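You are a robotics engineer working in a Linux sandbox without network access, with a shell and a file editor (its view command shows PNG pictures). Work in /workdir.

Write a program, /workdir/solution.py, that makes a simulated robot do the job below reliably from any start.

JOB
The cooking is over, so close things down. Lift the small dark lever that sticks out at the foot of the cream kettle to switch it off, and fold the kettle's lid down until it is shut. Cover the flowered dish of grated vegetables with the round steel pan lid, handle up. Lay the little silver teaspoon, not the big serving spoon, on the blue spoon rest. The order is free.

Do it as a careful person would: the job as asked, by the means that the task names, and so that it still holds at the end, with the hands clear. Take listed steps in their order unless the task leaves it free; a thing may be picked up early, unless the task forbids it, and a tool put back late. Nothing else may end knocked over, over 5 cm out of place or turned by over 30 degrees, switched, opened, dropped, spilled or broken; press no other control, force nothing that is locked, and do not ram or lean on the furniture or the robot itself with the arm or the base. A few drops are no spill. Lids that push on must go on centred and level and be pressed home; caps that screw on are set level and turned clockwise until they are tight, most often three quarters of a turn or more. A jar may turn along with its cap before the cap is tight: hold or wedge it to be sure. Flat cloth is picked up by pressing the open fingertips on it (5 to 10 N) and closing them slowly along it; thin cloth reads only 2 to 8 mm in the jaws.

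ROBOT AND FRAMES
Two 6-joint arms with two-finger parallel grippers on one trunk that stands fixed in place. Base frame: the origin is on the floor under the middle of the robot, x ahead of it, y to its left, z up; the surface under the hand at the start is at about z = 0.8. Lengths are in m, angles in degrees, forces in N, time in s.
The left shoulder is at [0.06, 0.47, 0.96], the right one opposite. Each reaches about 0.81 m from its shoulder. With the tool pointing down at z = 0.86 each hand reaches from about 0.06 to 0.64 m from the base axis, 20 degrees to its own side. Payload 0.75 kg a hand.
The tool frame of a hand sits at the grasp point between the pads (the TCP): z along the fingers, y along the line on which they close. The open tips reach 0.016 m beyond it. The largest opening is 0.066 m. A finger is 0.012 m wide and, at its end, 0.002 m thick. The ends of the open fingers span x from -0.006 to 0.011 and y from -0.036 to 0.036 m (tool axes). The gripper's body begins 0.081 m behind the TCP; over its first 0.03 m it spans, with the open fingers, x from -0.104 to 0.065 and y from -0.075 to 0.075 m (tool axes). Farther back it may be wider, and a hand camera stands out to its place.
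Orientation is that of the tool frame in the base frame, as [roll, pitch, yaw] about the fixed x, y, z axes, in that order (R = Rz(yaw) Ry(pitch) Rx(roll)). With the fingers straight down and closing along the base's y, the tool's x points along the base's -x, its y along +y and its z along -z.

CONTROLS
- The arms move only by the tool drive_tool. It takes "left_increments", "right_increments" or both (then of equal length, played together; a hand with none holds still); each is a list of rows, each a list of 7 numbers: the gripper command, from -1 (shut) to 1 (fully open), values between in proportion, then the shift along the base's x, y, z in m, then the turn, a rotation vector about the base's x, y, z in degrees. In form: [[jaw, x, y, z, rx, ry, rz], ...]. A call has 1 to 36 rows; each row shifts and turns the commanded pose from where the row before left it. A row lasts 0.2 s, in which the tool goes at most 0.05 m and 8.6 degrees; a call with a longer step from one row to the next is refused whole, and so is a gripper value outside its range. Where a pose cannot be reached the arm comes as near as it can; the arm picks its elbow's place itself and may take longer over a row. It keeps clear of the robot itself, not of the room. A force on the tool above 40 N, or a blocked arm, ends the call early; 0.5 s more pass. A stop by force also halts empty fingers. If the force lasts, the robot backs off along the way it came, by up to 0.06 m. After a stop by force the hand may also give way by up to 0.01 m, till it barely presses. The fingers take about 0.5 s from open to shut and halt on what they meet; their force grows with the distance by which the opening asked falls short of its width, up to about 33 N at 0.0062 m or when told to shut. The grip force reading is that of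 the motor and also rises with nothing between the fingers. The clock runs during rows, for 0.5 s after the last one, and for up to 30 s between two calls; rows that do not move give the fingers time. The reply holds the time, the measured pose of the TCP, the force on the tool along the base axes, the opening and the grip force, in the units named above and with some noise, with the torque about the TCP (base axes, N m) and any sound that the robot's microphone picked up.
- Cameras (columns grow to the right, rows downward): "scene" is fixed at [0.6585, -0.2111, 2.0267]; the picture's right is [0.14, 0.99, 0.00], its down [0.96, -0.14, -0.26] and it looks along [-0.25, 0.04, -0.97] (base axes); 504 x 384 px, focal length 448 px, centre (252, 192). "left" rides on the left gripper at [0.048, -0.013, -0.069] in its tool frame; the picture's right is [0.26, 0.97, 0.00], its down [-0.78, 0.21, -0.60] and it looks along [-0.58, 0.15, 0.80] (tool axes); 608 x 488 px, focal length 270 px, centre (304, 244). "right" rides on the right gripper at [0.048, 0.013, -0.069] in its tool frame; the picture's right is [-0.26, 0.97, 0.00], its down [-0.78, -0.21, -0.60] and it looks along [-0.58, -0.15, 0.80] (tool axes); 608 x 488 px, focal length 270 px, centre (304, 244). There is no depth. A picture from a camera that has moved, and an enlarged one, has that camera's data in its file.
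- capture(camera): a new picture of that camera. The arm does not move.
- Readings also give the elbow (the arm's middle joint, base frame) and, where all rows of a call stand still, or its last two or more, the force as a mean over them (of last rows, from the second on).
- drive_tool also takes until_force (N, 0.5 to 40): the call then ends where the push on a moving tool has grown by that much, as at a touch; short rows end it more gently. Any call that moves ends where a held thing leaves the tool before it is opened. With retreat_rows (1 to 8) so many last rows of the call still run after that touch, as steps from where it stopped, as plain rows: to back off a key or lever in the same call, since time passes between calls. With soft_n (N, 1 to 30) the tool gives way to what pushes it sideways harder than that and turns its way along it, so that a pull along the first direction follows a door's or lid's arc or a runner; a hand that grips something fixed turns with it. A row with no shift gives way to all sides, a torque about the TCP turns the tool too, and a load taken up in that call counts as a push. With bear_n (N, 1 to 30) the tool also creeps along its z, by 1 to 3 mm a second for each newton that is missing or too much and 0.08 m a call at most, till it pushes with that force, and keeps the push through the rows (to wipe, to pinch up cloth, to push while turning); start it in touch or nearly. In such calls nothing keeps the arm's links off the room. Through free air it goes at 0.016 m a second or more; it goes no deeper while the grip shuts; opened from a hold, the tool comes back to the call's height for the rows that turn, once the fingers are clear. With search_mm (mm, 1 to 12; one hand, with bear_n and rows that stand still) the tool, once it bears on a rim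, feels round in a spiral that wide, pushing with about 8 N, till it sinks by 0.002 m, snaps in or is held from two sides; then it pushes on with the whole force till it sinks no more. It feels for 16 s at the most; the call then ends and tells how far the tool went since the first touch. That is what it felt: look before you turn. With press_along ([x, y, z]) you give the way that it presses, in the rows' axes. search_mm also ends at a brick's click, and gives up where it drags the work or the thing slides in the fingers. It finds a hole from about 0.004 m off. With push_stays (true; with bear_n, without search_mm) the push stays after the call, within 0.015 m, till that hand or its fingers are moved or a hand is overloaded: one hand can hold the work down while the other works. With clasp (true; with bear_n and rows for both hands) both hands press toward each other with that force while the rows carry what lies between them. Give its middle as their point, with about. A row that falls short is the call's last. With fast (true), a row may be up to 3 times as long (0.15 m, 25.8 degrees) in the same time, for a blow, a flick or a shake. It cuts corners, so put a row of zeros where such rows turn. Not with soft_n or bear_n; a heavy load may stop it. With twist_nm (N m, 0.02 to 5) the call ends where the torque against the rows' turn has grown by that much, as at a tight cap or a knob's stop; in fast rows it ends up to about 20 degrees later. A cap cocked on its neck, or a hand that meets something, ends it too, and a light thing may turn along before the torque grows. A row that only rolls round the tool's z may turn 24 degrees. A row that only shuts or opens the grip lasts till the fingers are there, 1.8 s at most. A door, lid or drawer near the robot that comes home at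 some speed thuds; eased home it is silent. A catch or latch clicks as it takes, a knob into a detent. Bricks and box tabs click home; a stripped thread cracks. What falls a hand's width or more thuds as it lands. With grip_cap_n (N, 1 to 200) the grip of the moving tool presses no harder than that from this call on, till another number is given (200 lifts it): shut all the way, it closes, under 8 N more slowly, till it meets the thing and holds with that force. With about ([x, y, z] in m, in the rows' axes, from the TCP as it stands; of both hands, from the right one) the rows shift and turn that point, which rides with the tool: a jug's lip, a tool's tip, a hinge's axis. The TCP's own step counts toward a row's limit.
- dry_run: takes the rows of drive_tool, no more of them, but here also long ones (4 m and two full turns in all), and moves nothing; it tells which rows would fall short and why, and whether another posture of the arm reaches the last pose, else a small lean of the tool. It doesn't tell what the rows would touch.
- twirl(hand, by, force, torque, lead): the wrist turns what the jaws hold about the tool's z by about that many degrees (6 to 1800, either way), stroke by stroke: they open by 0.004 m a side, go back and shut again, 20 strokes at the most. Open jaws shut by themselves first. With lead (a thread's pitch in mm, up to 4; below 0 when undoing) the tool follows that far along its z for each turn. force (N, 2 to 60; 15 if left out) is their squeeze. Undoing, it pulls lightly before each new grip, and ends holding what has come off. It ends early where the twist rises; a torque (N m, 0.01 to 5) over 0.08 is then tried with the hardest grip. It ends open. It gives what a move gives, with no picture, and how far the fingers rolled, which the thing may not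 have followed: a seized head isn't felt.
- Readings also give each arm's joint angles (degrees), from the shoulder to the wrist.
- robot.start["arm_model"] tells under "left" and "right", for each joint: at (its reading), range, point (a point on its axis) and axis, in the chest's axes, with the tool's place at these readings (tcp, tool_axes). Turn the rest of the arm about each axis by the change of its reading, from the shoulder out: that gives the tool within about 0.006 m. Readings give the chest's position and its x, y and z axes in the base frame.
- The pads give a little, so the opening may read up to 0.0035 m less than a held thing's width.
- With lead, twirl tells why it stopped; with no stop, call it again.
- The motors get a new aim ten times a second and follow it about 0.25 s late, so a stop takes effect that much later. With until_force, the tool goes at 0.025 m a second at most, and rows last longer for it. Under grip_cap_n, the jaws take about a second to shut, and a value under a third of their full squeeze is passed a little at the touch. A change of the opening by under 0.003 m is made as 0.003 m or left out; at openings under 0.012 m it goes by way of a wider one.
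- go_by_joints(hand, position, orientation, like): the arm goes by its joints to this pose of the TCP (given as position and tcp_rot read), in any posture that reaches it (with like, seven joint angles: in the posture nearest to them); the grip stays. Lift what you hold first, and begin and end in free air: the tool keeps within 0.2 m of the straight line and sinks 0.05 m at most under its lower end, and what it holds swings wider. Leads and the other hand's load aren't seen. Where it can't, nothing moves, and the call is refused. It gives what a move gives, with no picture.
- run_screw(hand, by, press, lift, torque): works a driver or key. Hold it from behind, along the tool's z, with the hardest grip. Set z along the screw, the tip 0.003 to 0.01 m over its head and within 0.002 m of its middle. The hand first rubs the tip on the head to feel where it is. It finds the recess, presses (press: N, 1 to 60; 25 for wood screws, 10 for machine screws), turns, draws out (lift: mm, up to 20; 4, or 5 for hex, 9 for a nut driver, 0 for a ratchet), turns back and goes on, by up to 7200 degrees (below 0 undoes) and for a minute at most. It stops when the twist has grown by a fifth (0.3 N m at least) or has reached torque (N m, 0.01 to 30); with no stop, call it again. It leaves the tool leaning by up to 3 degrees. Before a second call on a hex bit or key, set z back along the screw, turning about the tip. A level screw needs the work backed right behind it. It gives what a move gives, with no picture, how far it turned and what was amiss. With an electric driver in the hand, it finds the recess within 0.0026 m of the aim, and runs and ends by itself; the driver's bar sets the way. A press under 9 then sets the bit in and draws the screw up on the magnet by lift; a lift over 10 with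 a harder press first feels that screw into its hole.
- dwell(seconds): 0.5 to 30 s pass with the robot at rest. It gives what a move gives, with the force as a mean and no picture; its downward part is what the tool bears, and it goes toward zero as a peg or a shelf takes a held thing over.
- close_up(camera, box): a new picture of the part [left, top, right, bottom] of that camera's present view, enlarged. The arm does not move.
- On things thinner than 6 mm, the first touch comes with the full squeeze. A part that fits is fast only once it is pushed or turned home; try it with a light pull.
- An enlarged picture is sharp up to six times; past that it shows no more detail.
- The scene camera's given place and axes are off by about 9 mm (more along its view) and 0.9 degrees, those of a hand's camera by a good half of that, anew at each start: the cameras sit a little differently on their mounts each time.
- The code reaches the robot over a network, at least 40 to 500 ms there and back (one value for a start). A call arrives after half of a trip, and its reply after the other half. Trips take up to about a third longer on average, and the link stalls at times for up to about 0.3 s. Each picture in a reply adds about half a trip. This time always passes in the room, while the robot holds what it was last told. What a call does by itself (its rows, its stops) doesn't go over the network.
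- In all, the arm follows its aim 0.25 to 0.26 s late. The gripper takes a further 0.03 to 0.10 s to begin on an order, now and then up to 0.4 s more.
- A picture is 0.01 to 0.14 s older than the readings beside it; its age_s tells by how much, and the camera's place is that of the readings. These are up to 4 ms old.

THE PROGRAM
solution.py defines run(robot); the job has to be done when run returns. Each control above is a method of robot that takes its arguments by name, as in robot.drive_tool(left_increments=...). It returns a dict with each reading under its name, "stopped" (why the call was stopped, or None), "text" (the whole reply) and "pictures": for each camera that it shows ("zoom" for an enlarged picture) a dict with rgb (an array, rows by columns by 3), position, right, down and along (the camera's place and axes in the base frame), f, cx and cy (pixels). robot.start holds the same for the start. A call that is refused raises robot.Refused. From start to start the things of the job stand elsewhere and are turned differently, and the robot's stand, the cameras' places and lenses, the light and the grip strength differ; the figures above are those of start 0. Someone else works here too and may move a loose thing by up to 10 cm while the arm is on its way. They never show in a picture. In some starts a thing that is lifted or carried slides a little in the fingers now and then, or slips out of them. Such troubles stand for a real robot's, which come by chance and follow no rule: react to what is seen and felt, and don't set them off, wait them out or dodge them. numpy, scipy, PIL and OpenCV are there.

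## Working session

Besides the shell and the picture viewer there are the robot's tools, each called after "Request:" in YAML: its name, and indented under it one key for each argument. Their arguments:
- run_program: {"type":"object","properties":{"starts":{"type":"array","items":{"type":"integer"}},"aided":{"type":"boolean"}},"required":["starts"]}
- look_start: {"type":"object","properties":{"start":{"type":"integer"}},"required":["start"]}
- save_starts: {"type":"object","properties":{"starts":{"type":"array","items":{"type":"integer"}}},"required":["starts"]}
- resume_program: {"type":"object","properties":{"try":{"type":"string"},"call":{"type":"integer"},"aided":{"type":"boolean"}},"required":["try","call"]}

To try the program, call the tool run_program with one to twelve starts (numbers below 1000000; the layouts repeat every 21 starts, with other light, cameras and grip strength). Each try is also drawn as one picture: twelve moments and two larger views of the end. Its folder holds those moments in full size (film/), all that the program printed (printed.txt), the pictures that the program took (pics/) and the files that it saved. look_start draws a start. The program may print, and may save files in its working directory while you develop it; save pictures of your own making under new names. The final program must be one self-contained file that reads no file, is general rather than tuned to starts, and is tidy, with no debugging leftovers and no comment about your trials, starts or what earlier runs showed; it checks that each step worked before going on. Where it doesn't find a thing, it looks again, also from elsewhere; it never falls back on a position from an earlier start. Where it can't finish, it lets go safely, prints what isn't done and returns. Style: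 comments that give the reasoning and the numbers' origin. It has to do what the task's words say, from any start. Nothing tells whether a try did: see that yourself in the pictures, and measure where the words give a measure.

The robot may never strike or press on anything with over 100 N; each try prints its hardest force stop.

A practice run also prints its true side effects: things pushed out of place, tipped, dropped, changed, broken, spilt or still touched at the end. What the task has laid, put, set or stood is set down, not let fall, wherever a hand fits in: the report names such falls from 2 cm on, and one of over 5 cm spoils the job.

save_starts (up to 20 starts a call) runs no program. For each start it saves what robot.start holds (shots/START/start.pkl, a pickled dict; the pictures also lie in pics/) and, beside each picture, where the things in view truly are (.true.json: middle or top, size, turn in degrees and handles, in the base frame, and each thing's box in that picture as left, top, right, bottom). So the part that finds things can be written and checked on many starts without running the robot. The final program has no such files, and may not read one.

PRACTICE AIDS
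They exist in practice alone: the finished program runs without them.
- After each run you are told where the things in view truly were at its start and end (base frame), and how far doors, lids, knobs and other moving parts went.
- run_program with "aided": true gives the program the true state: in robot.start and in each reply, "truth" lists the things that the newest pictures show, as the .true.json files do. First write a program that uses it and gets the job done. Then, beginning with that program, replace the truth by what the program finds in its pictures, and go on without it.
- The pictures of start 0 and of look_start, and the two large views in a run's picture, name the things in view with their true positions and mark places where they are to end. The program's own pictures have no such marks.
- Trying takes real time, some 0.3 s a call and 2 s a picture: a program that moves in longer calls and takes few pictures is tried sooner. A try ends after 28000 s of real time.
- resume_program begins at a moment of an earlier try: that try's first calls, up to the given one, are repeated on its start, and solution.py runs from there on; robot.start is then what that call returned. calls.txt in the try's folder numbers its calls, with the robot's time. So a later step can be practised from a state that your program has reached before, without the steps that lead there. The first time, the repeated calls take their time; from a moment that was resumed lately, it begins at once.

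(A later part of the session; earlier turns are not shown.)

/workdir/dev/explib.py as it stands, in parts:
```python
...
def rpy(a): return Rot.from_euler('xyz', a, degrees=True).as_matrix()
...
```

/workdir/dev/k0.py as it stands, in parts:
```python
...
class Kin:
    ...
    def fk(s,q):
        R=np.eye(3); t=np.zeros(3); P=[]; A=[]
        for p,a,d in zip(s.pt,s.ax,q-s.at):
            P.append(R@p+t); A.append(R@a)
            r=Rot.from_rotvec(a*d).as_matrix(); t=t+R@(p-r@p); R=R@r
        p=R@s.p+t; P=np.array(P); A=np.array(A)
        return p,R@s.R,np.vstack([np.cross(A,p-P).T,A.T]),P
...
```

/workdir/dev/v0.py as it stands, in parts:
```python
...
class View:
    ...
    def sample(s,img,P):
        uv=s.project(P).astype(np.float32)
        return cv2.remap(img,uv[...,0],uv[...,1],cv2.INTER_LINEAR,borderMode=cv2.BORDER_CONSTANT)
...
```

View /workdir/tmp/m.png

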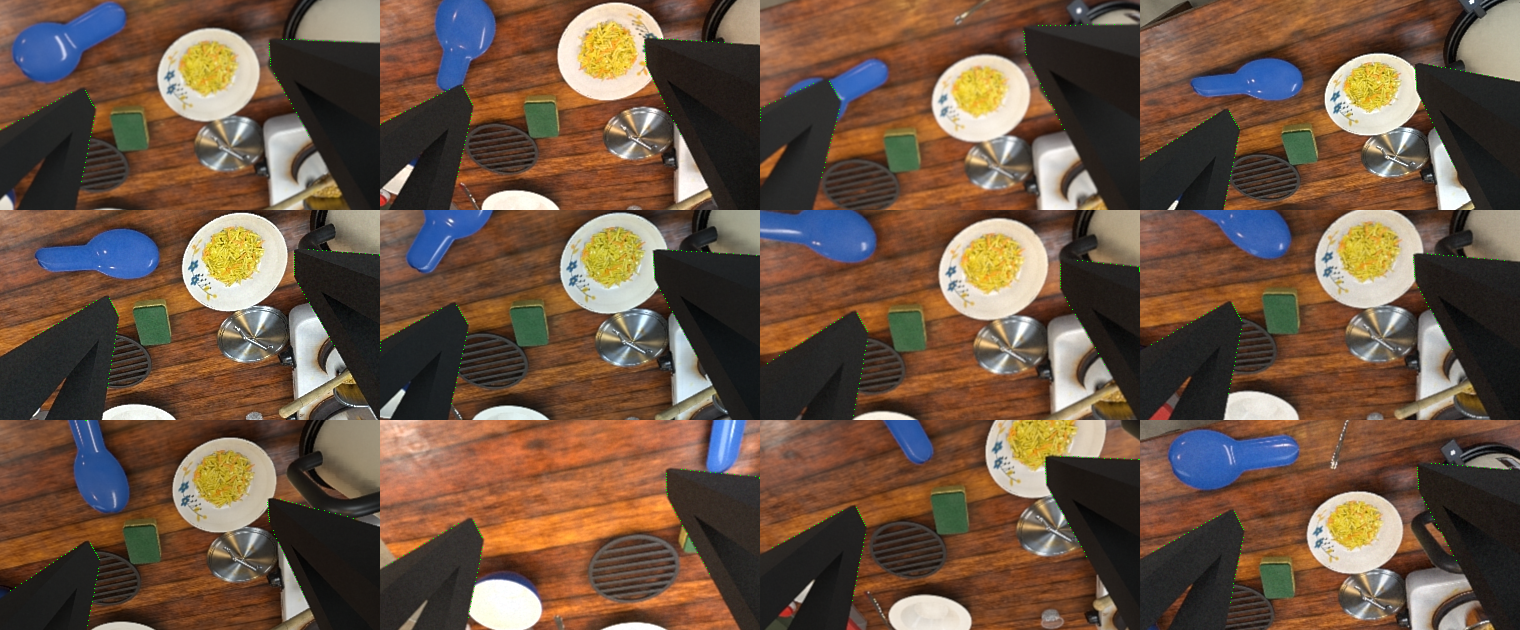

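```bash
cd /workdir; cat > tmp/a.py <<'E'
import sys,pickle,time; sys.path.insert(0,'dev')
from v0 import *
from k0 import *
from explib import rpy
np.set_printoptions(precision=1,suppress=True,linewidth=200)
P0=np.array([0.048,0.013,-0.0685]); 
R0=Rot.from_matrix(np.array([[-.2565,.9665,0],[-.775,-.2057,-.5972],[-.5772,-.1528,.8022]]).T).as_matrix()
MT=pickle.load(open('tmp/mounts.pkl','rb'))
def hat(v): return np.array([[0,-v[2],v[1]],[v[2],0,-v[0]],[-v[1],v[0],0]])
for S in (0,2,3):
    st,tiles,out=pickle.load(open(f'runs/006_start{S}/out.pkl','rb')); K=Kin(st)
    mp=P0+MT[S][:3]; mR=Rot.from_rotvec(MT[S][3:]).as_matrix()@R0
    A=[];Y=[];W=[];I=[]
    for i,pos,rot,ncc,H in pickle.load(open(f'tmp/reg{S}.pkl','rb')):
        if ncc<.6: continue
        rd=out[i]['read']; q=np.radians(np.array(rd['right_joint angles'])[K.use]); p,R,J,P=K.fk(q)
        p=np.array(rd['right_position']); R=rpy(rd['right_tcp_rot'])
        Rt=rot@mR.T; pt=pos-Rt@mp
        y=np.r_[pt-p,Rot.from_matrix(Rt@R.T).as_rotvec()]
        C=np.eye(6); C[:3,3:]=-hat(pt-pos); C=C@np.linalg.inv(H)@C.T*.25
        d=p-[.45,-.2,.8]
        F=np.eye(6); F[:3,3:]=-hat(d)
        sag=J*J[2]/0.4
        T=np.zeros((6,6)); T[:3,:3]=R; T[3:,3:]=R
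        A.append(np.hstack([J,F,np.r_[d,0,0,0][:,None],sag,T])); Y.append(y); W.append(C+np.diag([.001]*3+[.004]*3)**2); I.append(i)
    sd=np.r_[[.04]*6,[.02]*3,[.015]*3,.012,[.015]*6,[.003]*3,[.006]*3]
    def fit(idx):
        H=np.diag(1/sd**2); g=0*sd
        for k in idx: B=A[k].T@np.linalg.inv(W[k]); H=H+B@A[k]; g=g+B@Y[k]
        return np.linalg.solve(H,g)
    x=fit(range(len(A))); u=np.array([1e3]*3+[57.3]*3)
    print('dq',np.degrees(x[:6]),'frame',x[6:12]*u,'scale',x[12]*100,'sag',np.degrees(x[13:19]),'tool',x[19:]*u)
    for k in range(len(A)): print(I[k],'y',Y[k]*u,'res',(Y[k]-A[k]@x)*u,'pred',(Y[k]-A[k]@fit(range(k)))*u)
E
python3 tmp/a.py
```

```text
dq [ 0.3  0.2 -0.4 -0.3 -0.5 -1.5] frame [-3.   8.3 -1.2 -0.   0.1 -0.1] scale 0.790035055985663 sag [ 0.   0.1  0.   0.  -0.   0. ] tool [-0.5  0.2 -0.9  0.1 -0.  -0. ]
0 y [ 0.2  4.1  1.1 -0.1 -0.7  1.9] res [ 0.  -0.3 -0.3  0.1 -0.   0. ] pred [ 0.2  4.1  1.1 -0.1 -0.7  1.9]
4 y [ 0.5  7.8  2.2 -0.2 -0.7  1.8] res [-0.  -0.3 -0.1  0.1  0.  -0. ] pred [ 2.3  2.6  0.7 -0.1  0.  -0.1]
5 y [ 0.5  8.   1.8 -0.2 -0.7  2. ] res [-0.2 -0.2  0.2  0.   0.1  0. ] pred [-0.3  0.2  0.2 -0.1  0.1  0. ]
6 y [ 0.1  8.6  1.5 -0.2 -0.9  1.9] res [-0.1  0.1 -0.  -0.1 -0.1 -0. ] pred [-0.3  0.5 -0.1 -0.  -0.2 -0. ]
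7 y [ 0.4  7.7  1.3 -0.2 -0.6  2. ] res [-0.1 -0.1 -0.3 -0.1 -0.1  0. ] pred [ 0.3  0.3 -0.4 -0.2  0.   0. ]
8 y [-1.5 12.8  2.5  0.3 -0.6  1.8] res [ 0.1  0.5  0.1 -0.   0.1 -0. ] pred [ 1.4  1.2  0.9  0.1  0.1 -0. ]
9 y [-1.8 12.7  1.4  0.3 -0.7  1.9] res [-0.1  0.1 -0.  -0.  -0.1 -0.1] pred [-0.   0.   0.2 -0.  -0.1 -0.1]
10 y [-2.  12.4  2.6  0.5 -0.5  2. ] res [ 0.2 -0.2  0.6 -0.   0.1  0.1] pred [ 0.3 -0.4  0.7 -0.   0.1  0.2]
11 y [-3.9 14.5  3.7  0.  -0.8  1.9] res [-0.2  0.3  0.3 -0.1 -0.  -0. ] pred [-0.1  0.4  0.5 -0.1 -0.  -0. ]
12 y [-4.9 14.6  2.9 -0.1 -0.7  2. ] res [ 0.2 -0.3 -0.2  0.1  0.1  0.1] pred [ 0.2 -0.4 -0.3  0.1  0.1  0.1]
13 y [-5.  14.5  2.   0.1 -0.9  2.2] res [ 0.3 -0.7 -0.4  0.3 -0.2  0.3] pred [ 0.5 -0.7 -0.4  0.3 -0.3  0.2]
14 y [-5.1 14.7  3.  -0.2 -0.6  1.9] res [ 0.2 -0.3  0.2  0.   0.  -0. ] pred [ 0.2 -0.3  0.2  0.   0.  -0.1]
15 y [-3.2 12.   6.  -0.3 -1.3  1.5] res [-0.1 -0.3  0.7 -0.1  0.2  0. ] pred [-0.3 -0.3  0.6 -0.1  0.1 -0. ]
16 y [ 0.2 10.9  3.4 -0.4 -0.9  1.7] res [-0.   0.6  0.1 -0.1  0.1 -0. ] pred [ 0.1  0.8  0.1 -0.1  0.  -0. ]
17 y [ 1.  11.2  3.  -0.8 -1.   1.6] res [ 0.4  0.6 -0.2 -0.1  0.1 -0.1] pred [ 0.6  0.7 -0.1 -0.1  0.  -0.1]
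18 y [ 0.5 11.3  3.  -0.9 -1.3  1.4] res [ 0.1  0.2 -0.  -0.  -0.  -0.1] pred [ 0.  -0.1  0.2 -0.  -0.1 -0.1]
20 y [-0.3 10.8  3.2 -1.  -1.4  1.4] res [-0.6  0.4  0.1 -0.  -0.2 -0. ] pred [-0.7  0.3  0.1 -0.  -0.2 -0. ]
21 y [-0.5 11.3  1.7 -0.5 -1.6  1.6] res [ 0.5 -1.  -1.8  0.2 -0.5  0. ] pred [ 0.5 -1.  -1.9  0.2 -0.5  0. ]
dq [-0.8  0.7 -0.9  3.8 -1.7 -0.7] frame [-26.3  -7.5   2.1   0.4   0.1  -0.3] scale -0.29023721643315414 sag [ 0.   0.1  0.   0.  -0.4  0. ] tool [-0.6 -0.1 -0.3  0.   0.1 -0. ]
4 y [-17.5   2.9   1.3   4.4  -0.8  -1.9] res [ 0.   0.4 -0.5  0.1 -0.1 -0.1] pred [-17.5   2.9   1.3   4.4  -0.8  -1.9]
5 y [-16.8   1.7   1.2   3.9  -0.8  -2.5] res [ 0.1  0.2 -0.3  0.1 -0.   0.1] pred [-1.2 -1.  -0.2 -0.   0.1  0.1]
6 y [-17.6   3.    1.2   3.8  -0.9  -2.6] res [-0.2  0.4 -0.1 -0.1 -0.  -0. ] pred [-1.2  0.9  0.1 -0.1 -0.2 -0. ]
7 y [-17.9   1.6   1.    4.   -0.8  -2.6] res [-0.   0.4 -0.1 -0.  -0.1 -0.1] pred [-0.6  0.1  0.  -0.   0.1 -0.1]
8 y [-24.5   3.9   3.1   4.    2.3  -1.3] res [-0.1  0.2 -0.  -0.  -0.  -0. ] pred [ 0.7  2.4 -2.1 -0.   0.1  0.1]
9 y [-23.8   3.6   3.    3.8   1.9  -2. ] res [-0.2 -0.2 -0.  -0.1 -0.2  0. ] pred [-0.2 -0.3  0.1 -0.  -0.1  0.1]
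10 y [-25.4   5.1   3.9   3.8   2.2  -1.6] res [-0.5  0.2  1.  -0.2  0.  -0. ] pred [-0.2  0.5  1.  -0.   0.   0. ]
11 y [-25.6   1.6   3.7   3.3   2.8  -1.1] res [-0.6  0.2  0.2 -0.  -0.  -0. ] pred [-0.2 -0.3  0.1 -0.1 -0.1 -0.1]
12 y [-23.7  -2.1   1.6   3.    2.8  -1.3] res [-0.1 -0.4 -0.8  0.1 -0.2  0.2] pred [ 0.2 -0.9 -0.8  0.  -0.2  0.1]
13 y [-23.7  -2.    1.7   2.7   3.   -1.5] res [-0.1  0.2  0.  -0.1  0.  -0. ] pred [ 0.1 -0.4  0.2 -0.1  0.1 -0.1]
14 y [-24.5  -2.3   1.8   2.8   3.3  -1.4] res [ 0.  -0.7  0.6  0.1  0.1  0.1] pred [ 0.2 -0.6  0.8  0.1  0.2  0.1]
15 y [-22.5  -0.3   8.5   3.2   2.7  -1.2] res [ 0.4 -0.2  1.8 -0.2  0.3  0. ] pred [ 1.1  0.8  2.8 -0.2  0.3 -0.1]
16 y [-18.7   2.3   3.    4.6  -0.2  -1.1] res [ 0.1  0.1 -0.6  0.1 -0.  -0. ] pred [ 0.  -0.3 -0.7  0.1 -0.1  0. ]
17 y [-18.3  -2.    4.7   4.2   0.2  -1.5] res [ 0.5  0.1 -0.1 -0.   0.  -0. ] pred [ 0.2 -1.2 -0.  -0.1 -0.1 -0. ]
18 y [-17.4  -7.3   5.3   4.1  -0.1  -1.8] res [ 0.5 -1.1 -0.9  0.  -0.2  0. ] pred [ 0.3 -2.3 -0.6 -0.  -0.3 -0. ]
19 y [-17.6  -9.8   7.5   4.    0.   -1.9] res [-0.4 -1.1  0.5  0.1  0.   0.2] pred [-0.3 -1.3  0.8  0.  -0.   0.2]
20 y [-16.4  -6.4   6.4   3.7   0.   -2.3] res [ 0.5  0.   0.2 -0.1  0.1  0. ] pred [ 0.7  0.1  0.2 -0.2  0.1  0. ]
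21 y [-19.5  -3.5   3.9   3.8   1.   -1.9] res [ 0.2  0.1 -0.7 -0.  -0.2 -0.1] pred [ 0.3  0.1 -0.7 -0.  -0.2 -0.1]
dq [ 0.6  0.5 -0.1 -1.4 -1.3  2.9] frame [-0.7  7.5  2.4  0.1 -0.2 -0. ] scale 0.27333123819486416 sag [ 0.  -0.   0.2 -0.1 -0.1  0. ] tool [-0.7  0.4 -0.5 -0.1 -0.1  0.1]
0 y [ 3.3  3.1 -1.5 -2.4 -0.4 -1.7] res [-0.1  0.4 -0.3  0.  -0.  -0. ] pred [ 3.3  3.1 -1.5 -2.4 -0.4 -1.7]
4 y [ 5.   6.8  0.6 -1.  -1.6 -1.8] res [ 0.  -0.3 -0.3 -0.  -0.1 -0. ] pred [-2.2  3.   1.5  0.3 -0.3 -0. ]
5 y [ 4.9  7.5  1.2 -0.8 -1.5 -1.5] res [ 0.1 -0.2  0.6  0.1 -0.   0.1] pred [-0.9  0.3  1.   0.1  0.   0.1]
6 y [ 3.9  8.4  0.5 -1.  -1.4 -1.6] res [-0.1  0.4  0.  -0.  -0.  -0.1] pred [-0.3  1.  -0.2 -0.1  0.1 -0.1]
7 y [ 4.9  7.1  0.5 -1.  -1.5 -1.6] res [ 0.2  0.2 -0.1 -0.   0.1 -0.1] pred [ 0.3  1.  -0.2 -0.1  0.1 -0.1]
8 y [ 3.  11.6  1.   0.2 -2.  -1.8] res [-0.1 -0.3  0.3  0.  -0.  -0. ] pred [-1.2 -0.1  0.2 -0.  -0.  -0. ]
9 y [ 3.  12.  -0.2  0.1 -1.9 -1.6] res [ 0.4  0.  -0.5 -0.2 -0.1 -0.1] pred [ 0.   0.  -0.7 -0.2 -0.1 -0.1]
10 y [ 2.3 11.9  0.8 -0.  -1.8 -1.7] res [ 0.3 -0.   0.5  0.   0.   0. ] pred [ 0.2  0.   0.6 -0.   0.1  0. ]
11 y [-0.1 14.6  3.   1.2 -1.1 -1.3] res [-0.2  0.1  0.4 -0.1  0.1  0.1] pred [-0.5  0.7  0.1 -0.   0.1  0.2]
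12 y [-3.5 15.9  2.6  2.1 -0.2 -0.1] res [ 0.3 -0.4 -0.5  0.1  0.   0.2] pred [-0.1 -0.2 -0.8  0.1  0.1  0.3]
13 y [-4.5 17.4  2.4  1.7 -0.2 -0.5] res [-0.3  0.8 -0.2 -0.3 -0.  -0.3] pred [-0.3  0.9 -0.1 -0.3 -0.1 -0.3]
14 y [-3.7 16.5  2.9  2.  -0.2 -0.2] res [0.  0.  0.1 0.  0.1 0.1] pred [0.  0.1 0.2 0.  0.1 0.1]
15 y [ 0.4 12.1  5.9  1.  -0.3 -1.4] res [-0.3 -0.1  1.2 -0.1  0.2 -0.1] pred [-0.5 -0.1  1.3 -0.1  0.3 -0. ]
16 y [ 4.3  9.4  2.  -0.1 -1.5 -2. ] res [ 0.  -0.5 -0.3  0.   0.  -0. ] pred [-0.  -0.5 -0.5  0.1  0.  -0. ]
17 y [ 3.7 10.5  2.2  0.3 -1.1 -1.8] res [ 0.3 -0.4 -0.3  0.1 -0.   0. ] pred [ 0.2 -0.6  0.2  0.1 -0.1  0. ]
18 y [ 1.9 11.7  2.9  0.8 -0.9 -1.3] res [-0.2 -0.4 -0.   0.1 -0.1  0.2] pred [-0.3 -0.4  0.4  0.1 -0.1  0.2]
19 y [ 1.4 10.6  1.9  1.  -1.1 -0.1] res [ 0.1 -1.7 -1.   0.2 -0.5  1.2] pred [ 0.1 -1.7 -0.9  0.2 -0.5  1.3]
20 y [ 2.2 11.8  3.2  0.7 -0.6 -1.4] res [ 0.   0.5  0.1 -0.   0.1 -0.1] pred [ 0.1  0.6  0.1 -0.   0.1 -0.1]
21 y [ 1.3 15.7  4.   1.  -0.8 -1.4] res [ 0.1  2.3 -0.1 -0.3  0.  -0.5] pred [ 0.1  2.3 -0.1 -0.3  0.  -0.5]
```

```bash
cd /workdir; cat > tmp/a.py <<'E'
import sys,pickle,time; sys.path.insert(0,'dev')
from v0 import *
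st,tiles,out=pickle.load(open(f'runs/006_start0/out.pkl','rb'))
def crop(v,c,yaw,z,L,W,step=.0004):
    a=np.radians(yaw); e=np.array([np.cos(a),np.sin(a),0]); n=np.array([-e[1],e[0],0])
    s,t=np.meshgrid(np.arange(-L,L,step),np.arange(W,-W,-step))
    im=v.sample(v.rgb,np.r_[c,z]+s[...,None]*e+t[...,None]*n)
    for k in np.arange(-L,L,.01): 
        x=int(round((k+L)/step)); im[:(12 if abs(k)<1e-6 else 5),x]=(0,255,0); im[::25,x]=(0,255,0)
    return im
V=[View(list(t['pictures'].values())[0]) for t in tiles]
o=np.array([-.003,.008])
A=crop(V[7],np.array([.281,-.203])+o,-123,.806,.13,.03)
B=crop(V[8],np.array([.349,-.418])+o,-77,.82,.13,.06)
C=crop(V[6],np.array([.66,-.182])+o,36,.805,.13,.09)
D=crop(V[5],np.array([.344,-.025])+o,210,.833,.06,.03,.0002)
E=crop(V[5],np.array([.44,.03])+o,90,1.012,.12,.09)
L=np.vstack([A,B,C]); R=np.vstack([D,E]); 
W=np.zeros((max(len(L),len(R)),L.shape[1]+R.shape[1],3),np.uint8); W[:len(L),:L.shape[1]]=L; W[:len(R),L.shape[1]:]=R
cv2.imwrite('tmp/m.png',W[...,::-1])
E
python3 tmp/a.py
```

```text
(no output)
```

View /workdir/tmp/m.png

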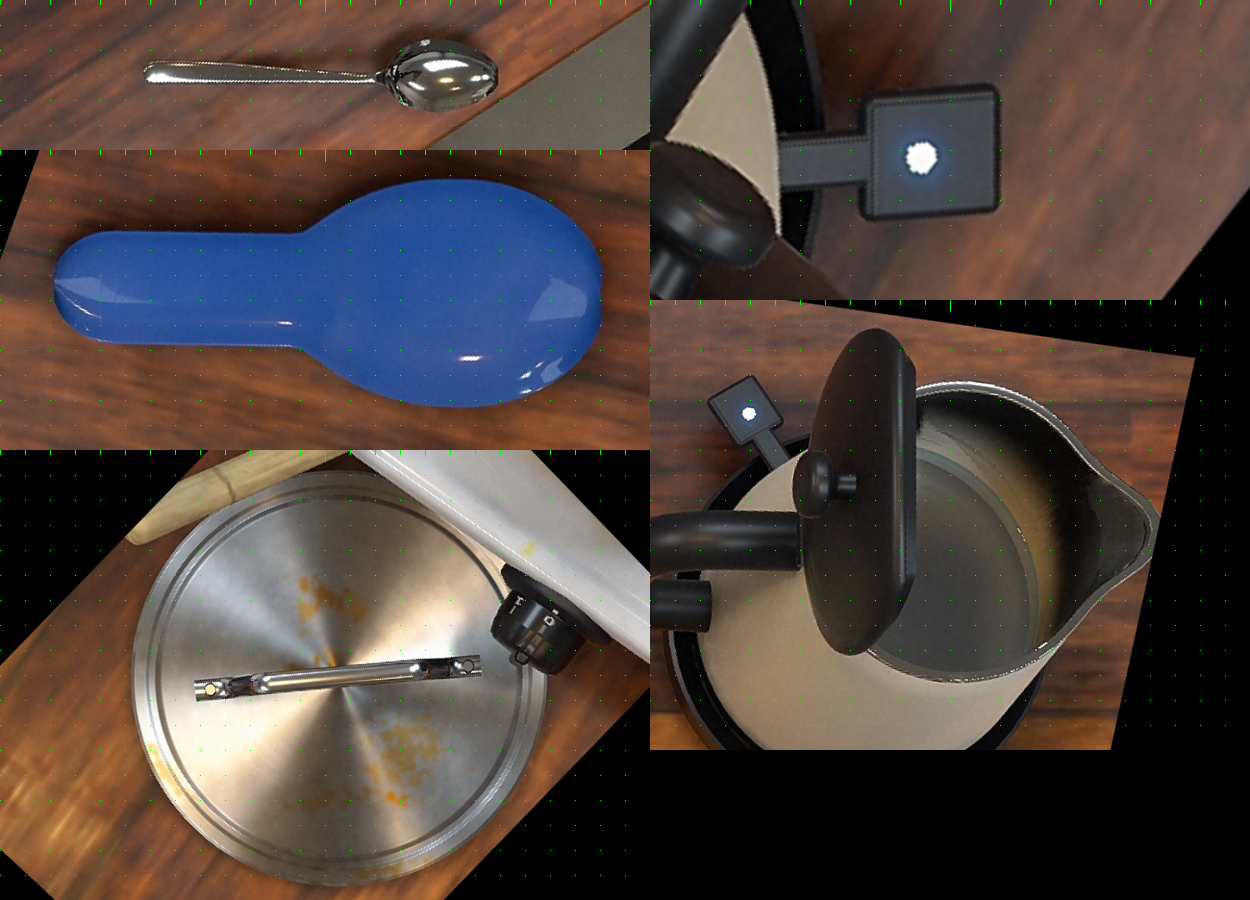

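```bash
cd /workdir; cat > tmp/a.py <<'E'
import sys,pickle,time,json; sys.path.insert(0,'dev')
from v0 import *
np.set_printoptions(precision=2,suppress=True,linewidth=200)
rows={}
for s in range(40):
    d=pickle.load(open(f'shots/{s}/start.pkl','rb'))
    for cam in ('scene','right'):
        T={t['name']:t for t in json.load(open(f'shots/{s}/pics/000_{cam}.true.json'))['things']}
        im=d['pictures'][cam]['rgb'].astype(float)
        for n in ('flowered bowl','steel pan lid','spoon rest'):
            if n not in T or 'box' not in T[n]: continue
            l,t,r,b=T[n]['box']; cx,cy=(l+r)/2,(t+b)/2; Y,X=np.mgrid[:im.shape[0],:im.shape[1]]; rr=np.hypot((X-cx)/(r-l)*2,(Y-cy)/(b-t)*2)
            if n=='flowered bowl':
                for k,m in (('white',(rr>.7)&(rr<.9)),('veg',rr<.4),('wood',(rr>1.2)&(rr<1.5))): rows.setdefault((cam,k),[]).append(np.median(im[m],0))
            elif n=='steel pan lid': rows.setdefault((cam,'lid'),[]).append(np.median(im[rr<.8],0))
            else: rows.setdefault((cam,'blue'),[]).append(np.median(im[rr<.2],0))
for k,v in rows.items():
    v=np.array(v); f=np.column_stack([v.max(1),np.log(v[:,0]/v[:,1]),np.log(v[:,1]/v[:,2])])
    print(k,len(v),'min',f.min(0),'p10',np.percentile(f,10,axis=0),'med',np.median(f,0),'p90',np.percentile(f,90,axis=0),'max',f.max(0))
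E
python3 tmp/a.py
```

```text
('scene', 'white') 40 min [177.5   -0.02   0.05] p10 [192.9    0.03   0.07] med [206.     0.06   0.1 ] p90 [223.65   0.09   0.13] max [245.     0.13   0.16]
('scene', 'veg') 40 min [172.     0.09   1.08] p10 [187.     0.15   1.15] med [199.5    0.17   1.23] p90 [215.5    0.2    1.29] max [239.     0.25   1.36]
('scene', 'wood') 40 min [89.    0.32  0.33] p10 [97.9   0.37  0.37] med [106.     0.44   0.43] p90 [115.2    0.47   0.49] max [136.     0.49   0.55]
('scene', 'lid') 40 min [117.    -0.01   0.01] p10 [123.6    0.02   0.06] med [143.5    0.07   0.15] p90 [177.1    0.12   0.25] max [248.     0.23   0.31]
('scene', 'blue') 40 min [132.    -0.73  -0.66] p10 [141.7   -0.67  -0.63] med [155.75  -0.54  -0.59] p90 [169.2   -0.44  -0.55] max [185.    -0.34  -0.46]
('right', 'white') 40 min [185.    -0.05  -0.01] p10 [206.8    0.01   0.07] med [231.     0.05   0.09] p90 [253.     0.08   0.13] max [255.     0.2    1.28]
('right', 'veg') 40 min [185.     0.06   0.19] p10 [198.9    0.09   1.1 ] med [224.     0.15   1.2 ] p90 [246.3    0.19   1.29] max [254.     0.22   1.34]
('right', 'wood') 40 min [70.5   0.36  0.27] p10 [98.    0.44  0.45] med [110.     0.49   0.49] p90 [122.1    0.52   0.53] max [137.     0.59   0.55]
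('right', 'lid') 39 min [48.   -0.07 -0.02] p10 [104.     0.01   0.1 ] med [120.     0.04   0.14] p90 [132.4    0.09   0.17] max [149.     0.12   0.2 ]
('right', 'blue') 40 min [64.5 -0.7 -0.7] p10 [160.3   -0.62  -0.6 ] med [173.    -0.56  -0.57] p90 [196.8   -0.47  -0.54] max [238.    -0.1   -0.45]
```

View /workdir/tmp/sc12.png

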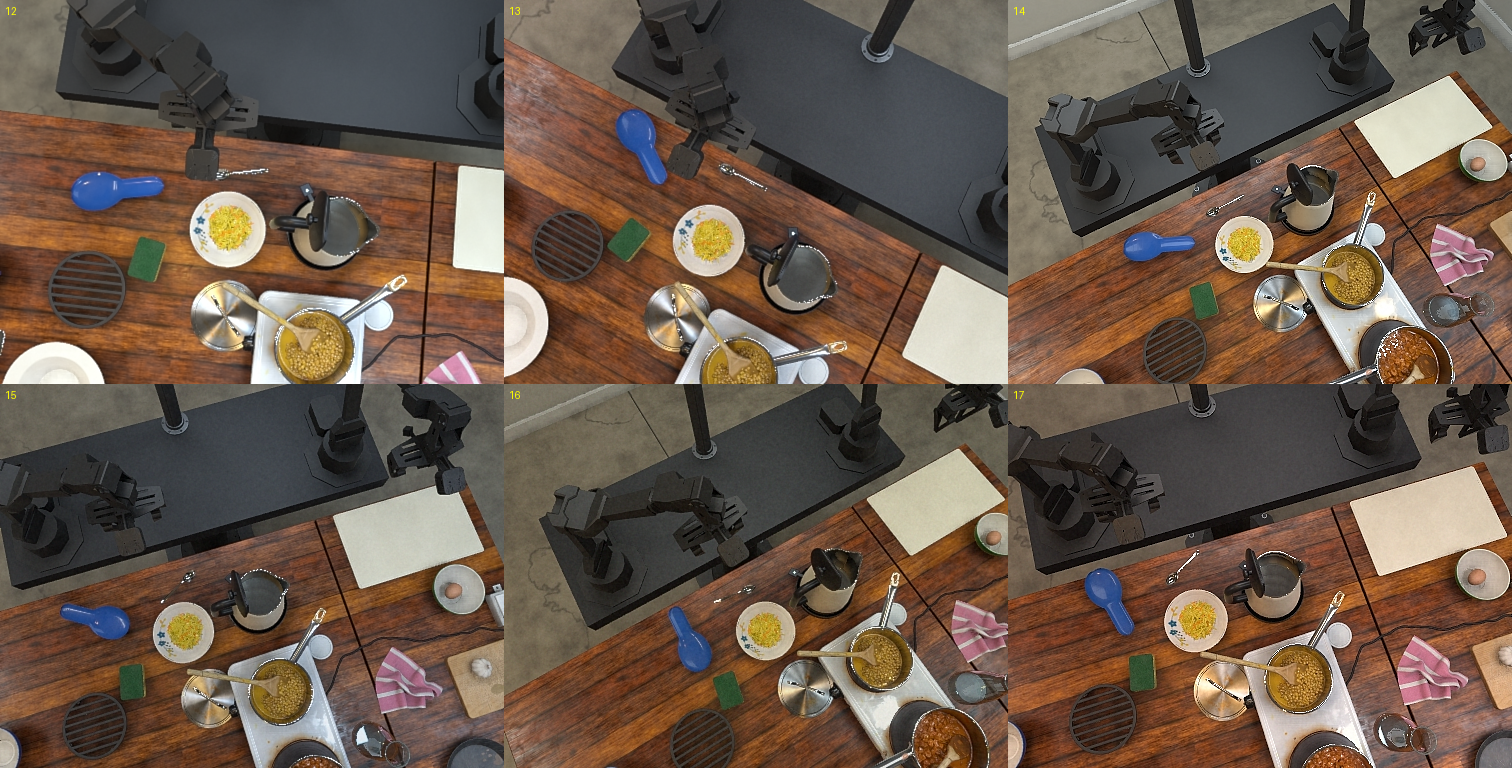

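```bash
cd /workdir; ls; ls dev tmp runs; cat dev/explib.py dev/k0.py dev/v0.py
```

```text
dev
pics
runs
shots
solution.py
start0
tmp
dev:
e1.py
e2.py
e3.py
e4.py
explib.py
k0.py
mont.py
v0.py

runs:
002_start1
004_start0
005_start0
006_start0
006_start2
006_start3
007_start0
007_start3

tmp:
a.py
fing.py
ls.py
ls2.py
m.png
m2.png
m3.png
mounts.pkl
reg0.pkl
reg2.pkl
reg3.pkl
sc0.png
sc12.png
sc18.png
sc6.png
import numpy as np, pickle, time
from scipy.spatial.transform import Rotation as Rot
np.set_printoptions(precision=4, suppress=True, linewidth=160)
def rpy(a): return Rot.from_euler('xyz', a, degrees=True).as_matrix()
def tool(az, tilt, roll=0.):
    # fingers lean 'tilt' from straight down toward azimuth az
    return (Rot.from_euler('z',az,degrees=True)*Rot.from_euler('y',180-tilt,degrees=True)*Rot.from_euler('z',roll,degrees=True)).as_matrix()
class Arm:
    def __init__(s, robot, side='right'):
        s.r=robot; s.side=side; s.last=robot.start; s.jaw=1.
        s.p=np.array(s.last[side+'_position']); s.R=rpy(s.last[side+'_tcp_rot']); s.log=[]
    @property
    def pos(s): return np.array(s.last[s.side+'_position'])
    @property
    def rot(s): return rpy(s.last[s.side+'_tcp_rot'])
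    def rows(s,p,R,step=0.04,dstep=7.5):
        d=np.array(p)-s.p; w=Rot.from_matrix(R@s.R.T).as_rotvec(degrees=True)
        n=max(1,int(np.ceil(max(np.linalg.norm(d)/step,np.linalg.norm(w)/dstep))))
        return [[s.jaw,*(d/n),*(w/n)] for _ in range(n)]
    def drive(s,rows,**k):
        s.last=s.r.drive_tool(**{s.side+'_increments':[[float(v) for v in r] for r in rows]},**k)
        return s.last
    def go(s,p,R=None,step=0.04,hold=1,**k):
        R=s.R if R is None else R
        rows=s.rows(p,R,step)+[[s.jaw,0,0,0,0,0,0]]*hold
        while rows:
            s.drive(rows[:36],**k); rows=rows[36:]
        s.p=np.array(p,float); s.R=R
        s.show()
    def show(s):
        L=s.last
        print('t',L['time'],'cmd',s.p,'err',(s.pos-s.p)*1000,'rerr',Rot.from_matrix(s.rot@s.R.T).as_rotvec(degrees=True).round(1),'F',L[s.side+'_contact_force'],'w',L[s.side+'_width'],L[s.side+'_finger_force'],'q',L[s.side+'_joint angles'],L['stopped'],list(L.get('pictures',{})))
def project(pic,P):
    d=np.asarray(P,float)-pic['position']
    z=d@pic['along']
    return np.stack([pic['cx']+pic['f']*(d@pic['right'])/z,pic['cy']+pic['f']*(d@pic['down'])/z],-1)
import numpy as np
from scipy.spatial.transform import Rotation as Rot
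class Kin:
    def __init__(s,start,side='right'):
        m=start['arm_model'][side]; use=[i for i,a in enumerate(m['axis']) if np.linalg.norm(a)>.5]; s.use=use
        C=np.array(start['chest position']); A=np.array(start['chest axes']).T
        s.at=np.radians(np.array(m['at'])[use]); s.range=np.radians(np.array(m['range'])[use])
        s.pt=C+np.array(m['point'])[use]@A.T; s.ax=np.array(m['axis'])[use]@A.T; s.ax/=np.linalg.norm(s.ax,axis=1)[:,None]
        s.p=C+A@m['tcp']; s.R=Rot.from_matrix(A@np.array(m['tool_axes']).T).as_matrix()
    def fk(s,q):
        R=np.eye(3); t=np.zeros(3); P=[]; A=[]
        for p,a,d in zip(s.pt,s.ax,q-s.at):
            P.append(R@p+t); A.append(R@a)
            r=Rot.from_rotvec(a*d).as_matrix(); t=t+R@(p-r@p); R=R@r
        p=R@s.p+t; P=np.array(P); A=np.array(A)
        return p,R@s.R,np.vstack([np.cross(A,p-P).T,A.T]),P
    def ik(s,p,R,q):
        q=q.copy()
        for _ in range(50):
            a,B,J,_=s.fk(q); e=np.r_[p-a,Rot.from_matrix(R@B.T).as_rotvec()]
            if np.abs(e).max()<1e-6: break
            d=np.linalg.solve(J.T@J+1e-6*np.eye(6),J.T@e); q+=d*min(1,.3/np.abs(d).max())
        return q
import numpy as np, cv2
from scipy.spatial.transform import Rotation as Rot
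TOP=0.8
class View:
    def __init__(s,pic):
        s.rgb=np.asarray(pic['rgb']); s.f=float(pic['f']); s.c=np.array([pic['cx'],pic['cy']],float)-0.5
        s.pos=np.array(pic['position'],float)
        s.rot=Rot.from_matrix(np.column_stack([pic['right'],pic['down'],pic['along']])).as_matrix()
    def project(s,P):
        d=(np.asarray(P,float)-s.pos)@s.rot
        z=np.maximum(d[...,2:],1e-3)
        return s.c+s.f*d[...,:2]/z
    def ray(s,uv):
        d=(np.asarray(uv,float)-s.c)/s.f
        return np.concatenate([d,np.ones(d.shape[:-1]+(1,))],-1)@s.rot.T
    def on_level(s,uv,z):
        d=s.ray(uv); return s.pos+d*((z-s.pos[2])/d[...,2:])
    def sample(s,img,P):
        uv=s.project(P).astype(np.float32)
        return cv2.remap(img,uv[...,0],uv[...,1],cv2.INTER_LINEAR,borderMode=cv2.BORDER_CONSTANT)
def grid(x0,x1,y0,y1,step,z=TOP):
    X,Y=np.meshgrid(np.arange(x0,x1,step),np.arange(y0,y1,step),indexing='ij')
    return np.stack([X,Y,np.full_like(X,z)],-1)
def wood(rgb):
    f=cv2.GaussianBlur(rgb.astype(np.float32),(0,0),1.0)+2
    r,g,b=f[...,0],f[...,1],f[...,2]
    return ((r>1.22*g)&(r>1.3*b)&(r>30)).astype(np.float32)
def blur(a,s): return cv2.GaussianBlur(a,(0,0),s)
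def grain(val,m,s1,s2):
    w1=blur(m,s1); w2=blur(m,s2)
    d=blur(val*m,s1)/np.maximum(w1,1e-3)-blur(val*m,s2)/np.maximum(w2,1e-3)
    n=np.sqrt(blur(d*d*m,2*s2)/np.maximum(blur(m,2*s2),1e-3)+1e-4)
    return d/n*m

import copy, itertools
def tone(v):
    f=v.rgb.astype(np.float32)
    return np.log(np.maximum(f[...,0]-f[...,2],0)+8)
class Map:
    X0,X1,Y0,Y1,STEP=0.1,0.95,-0.85,0.45,0.0015
    def __init__(s,views):
        G=grid(s.X0,s.X1,s.Y0,s.Y1,s.STEP)
        s.fine=np.zeros(G.shape[:2],np.float32); s.coarse=s.fine.copy(); s.mask=s.fine.copy()
        for v in views:
            m=(v.sample(cv2.erode(wood(v.rgb),np.ones((3,3))),G)>0.99).astype(np.float32)
            t=v.sample(tone(v),G)
            seen=cv2.erode(v.sample(np.ones(v.rgb.shape[:2],np.float32),G),np.ones((7,7)))>0.99
            s.fine[seen]=grain(t,m,1,6)[seen]; s.coarse[seen]=grain(t,m,2.2,12)[seen]; s.mask[seen]=m[seen]
    def px(s,P): return np.stack([(P[...,1]-s.Y0)/s.STEP,(P[...,0]-s.X0)/s.STEP],-1)
    def look(s,img,P):
        uv=s.px(P).astype(np.float32).reshape(-1,1,2)
        return cv2.remap(img,uv,None,cv2.INTER_LINEAR).reshape(P.shape[:-1])
    def features(s,v,block,coarse):
        x,y=v.pos[:2]; h=v.pos[2]-TOP; r=min(2.4*h,0.45)
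        G=grid(x-r,x+r,y-r,y+r,s.STEP)
        ok=cv2.erode(wood(v.rgb)*(1-block),np.ones((7,7)))
        m=((v.sample(ok,G)>0.99)&(np.hypot(G[...,0]-x,G[...,1]-y)<r)&((G-v.pos)@v.rot[:,2]>0.02)).astype(np.float32)
        t=v.sample(tone(v),G)
        return G,(grain(t,m,2.2,12) if coarse else grain(t,m,1,6)),m
    def polish(s,v,G,F,m,ref,iters=12,prior=None):
        k=3 if m.sum()>12000 else 2
        sel=m[::k,::k]>0
        P=G[::k,::k][sel]; a=F[::k,::k][sel]
        if len(a)<100: return v,0,None
        d=(P-v.pos)@v.rot
        v=copy.copy(v)
        gy=cv2.Sobel(ref,cv2.CV_32F,1,0,scale=1/8/s.STEP); gx=cv2.Sobel(ref,cv2.CV_32F,0,1,scale=1/8/s.STEP)
        for _ in range(iters):
            r=d@v.rot.T; t=(TOP-v.pos[2])/np.minimum(r[:,2],-1e-3); r=r*t[:,None]; Q=v.pos+r
            b=s.look(ref,Q); w=(s.look(s.mask,Q)>0.99)*1.
            g=np.stack([s.look(gx,Q),s.look(gy,Q)],1)
            g=np.column_stack([g,-(g*r[:,:2]).sum(1)/r[:,2]])
            J=np.column_stack([g,np.cross(r,g)])
            e=a-b
            ww=w/(1+(e/0.7)**2)
            H=J.T@(J*ww[:,None]); 
            dx=np.linalg.solve(H+np.diag([1e4]*3+[1e2]*3),J.T@(ww*e))*1.3
            v.pos=v.pos+dx[:3]; v.rot=Rot.from_rotvec(dx[3:]).as_matrix()@v.rot
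        ncc=(w*a*b).sum()/np.sqrt((w*a*a).sum()*(w*b*b).sum()+1e-9)
        return v,ncc*min(1,w.mean()/0.7),H*k*k/40
    def search(s,v,G,F,m,tilt,shift):
        k=3; st=k*s.STEP
        ij=np.argwhere(m>0); lo=ij.min(0); hi=ij.max(0)
        C=np.array([G[lo[0],lo[1]],G[lo[0],hi[1]],G[hi[0],hi[1]],G[hi[0],lo[1]]])
        mid=G[m>0].mean(0)
        x0,y0=C[0,:2]; nx,ny=(hi-lo)//k+1; n=int(shift/st)
        R=grid(x0-n*st,x0+(nx+n)*st,y0-n*st,y0+(ny+n)*st,st)
        ref=cv2.remap(s.coarse,s.px(R).astype(np.float32),None,cv2.INTER_LINEAR)
        src=np.float32([[lo[1],lo[0]],[hi[1],lo[0]],[hi[1],hi[0]],[lo[1],hi[0]]])
        res=[]
        A=np.arange(-tilt,tilt+.1,2.)
        for w in itertools.product(A,A,A):
            if np.linalg.norm(w)>tilt*1.15: continue
            T=Rot.from_rotvec(w,degrees=True).as_matrix()
            r=(np.vstack([C,mid])-v.pos)@T.T; Q=v.pos+r*((TOP-v.pos[2])/r[:,2:])
            off=mid-Q[4]; Q=Q[:4]+off
            Hm=cv2.getPerspectiveTransform(src,np.float32(np.stack([(Q[:,1]-y0)/st,(Q[:,0]-x0)/st],1)))
            t=cv2.warpPerspective(F,Hm,(int(ny),int(nx)))
            c=cv2.matchTemplate(ref,t,cv2.TM_CCORR)/((t*t).sum()+1)**.5
            _,best,_,(j,i)=cv2.minMaxLoc(c)
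            res.append((best,T,off+[(i-n)*st,(j-n)*st,0]))
        res.sort(key=lambda r:-r[0])
        out=[]
        for b,T,off in res[:6]:
            u=copy.copy(v); u.pos=v.pos+off; u.rot=T@v.rot; out.append(u)
        return out
    def register(s,v,block,tilt=8,shift=0.07):
        G,F,m=s.features(v,block,True)
        if m.sum()<1000: return v,0,None
        c=[]
        for u in s.search(v,G,F,m,tilt,shift):
            # the same rays, laid down from the candidate's pose
            r=(G-v.pos)@v.rot@u.rot.T
            c.append(s.polish(u,u.pos+r,F,m,s.coarse,10))
        u=max(c,key=lambda c:c[1])[0]
        u,_,_=s.polish(u,*s.features(u,block,True),s.coarse,8)
        return s.polish(u,*s.features(u,block,False),s.fine,12)
```

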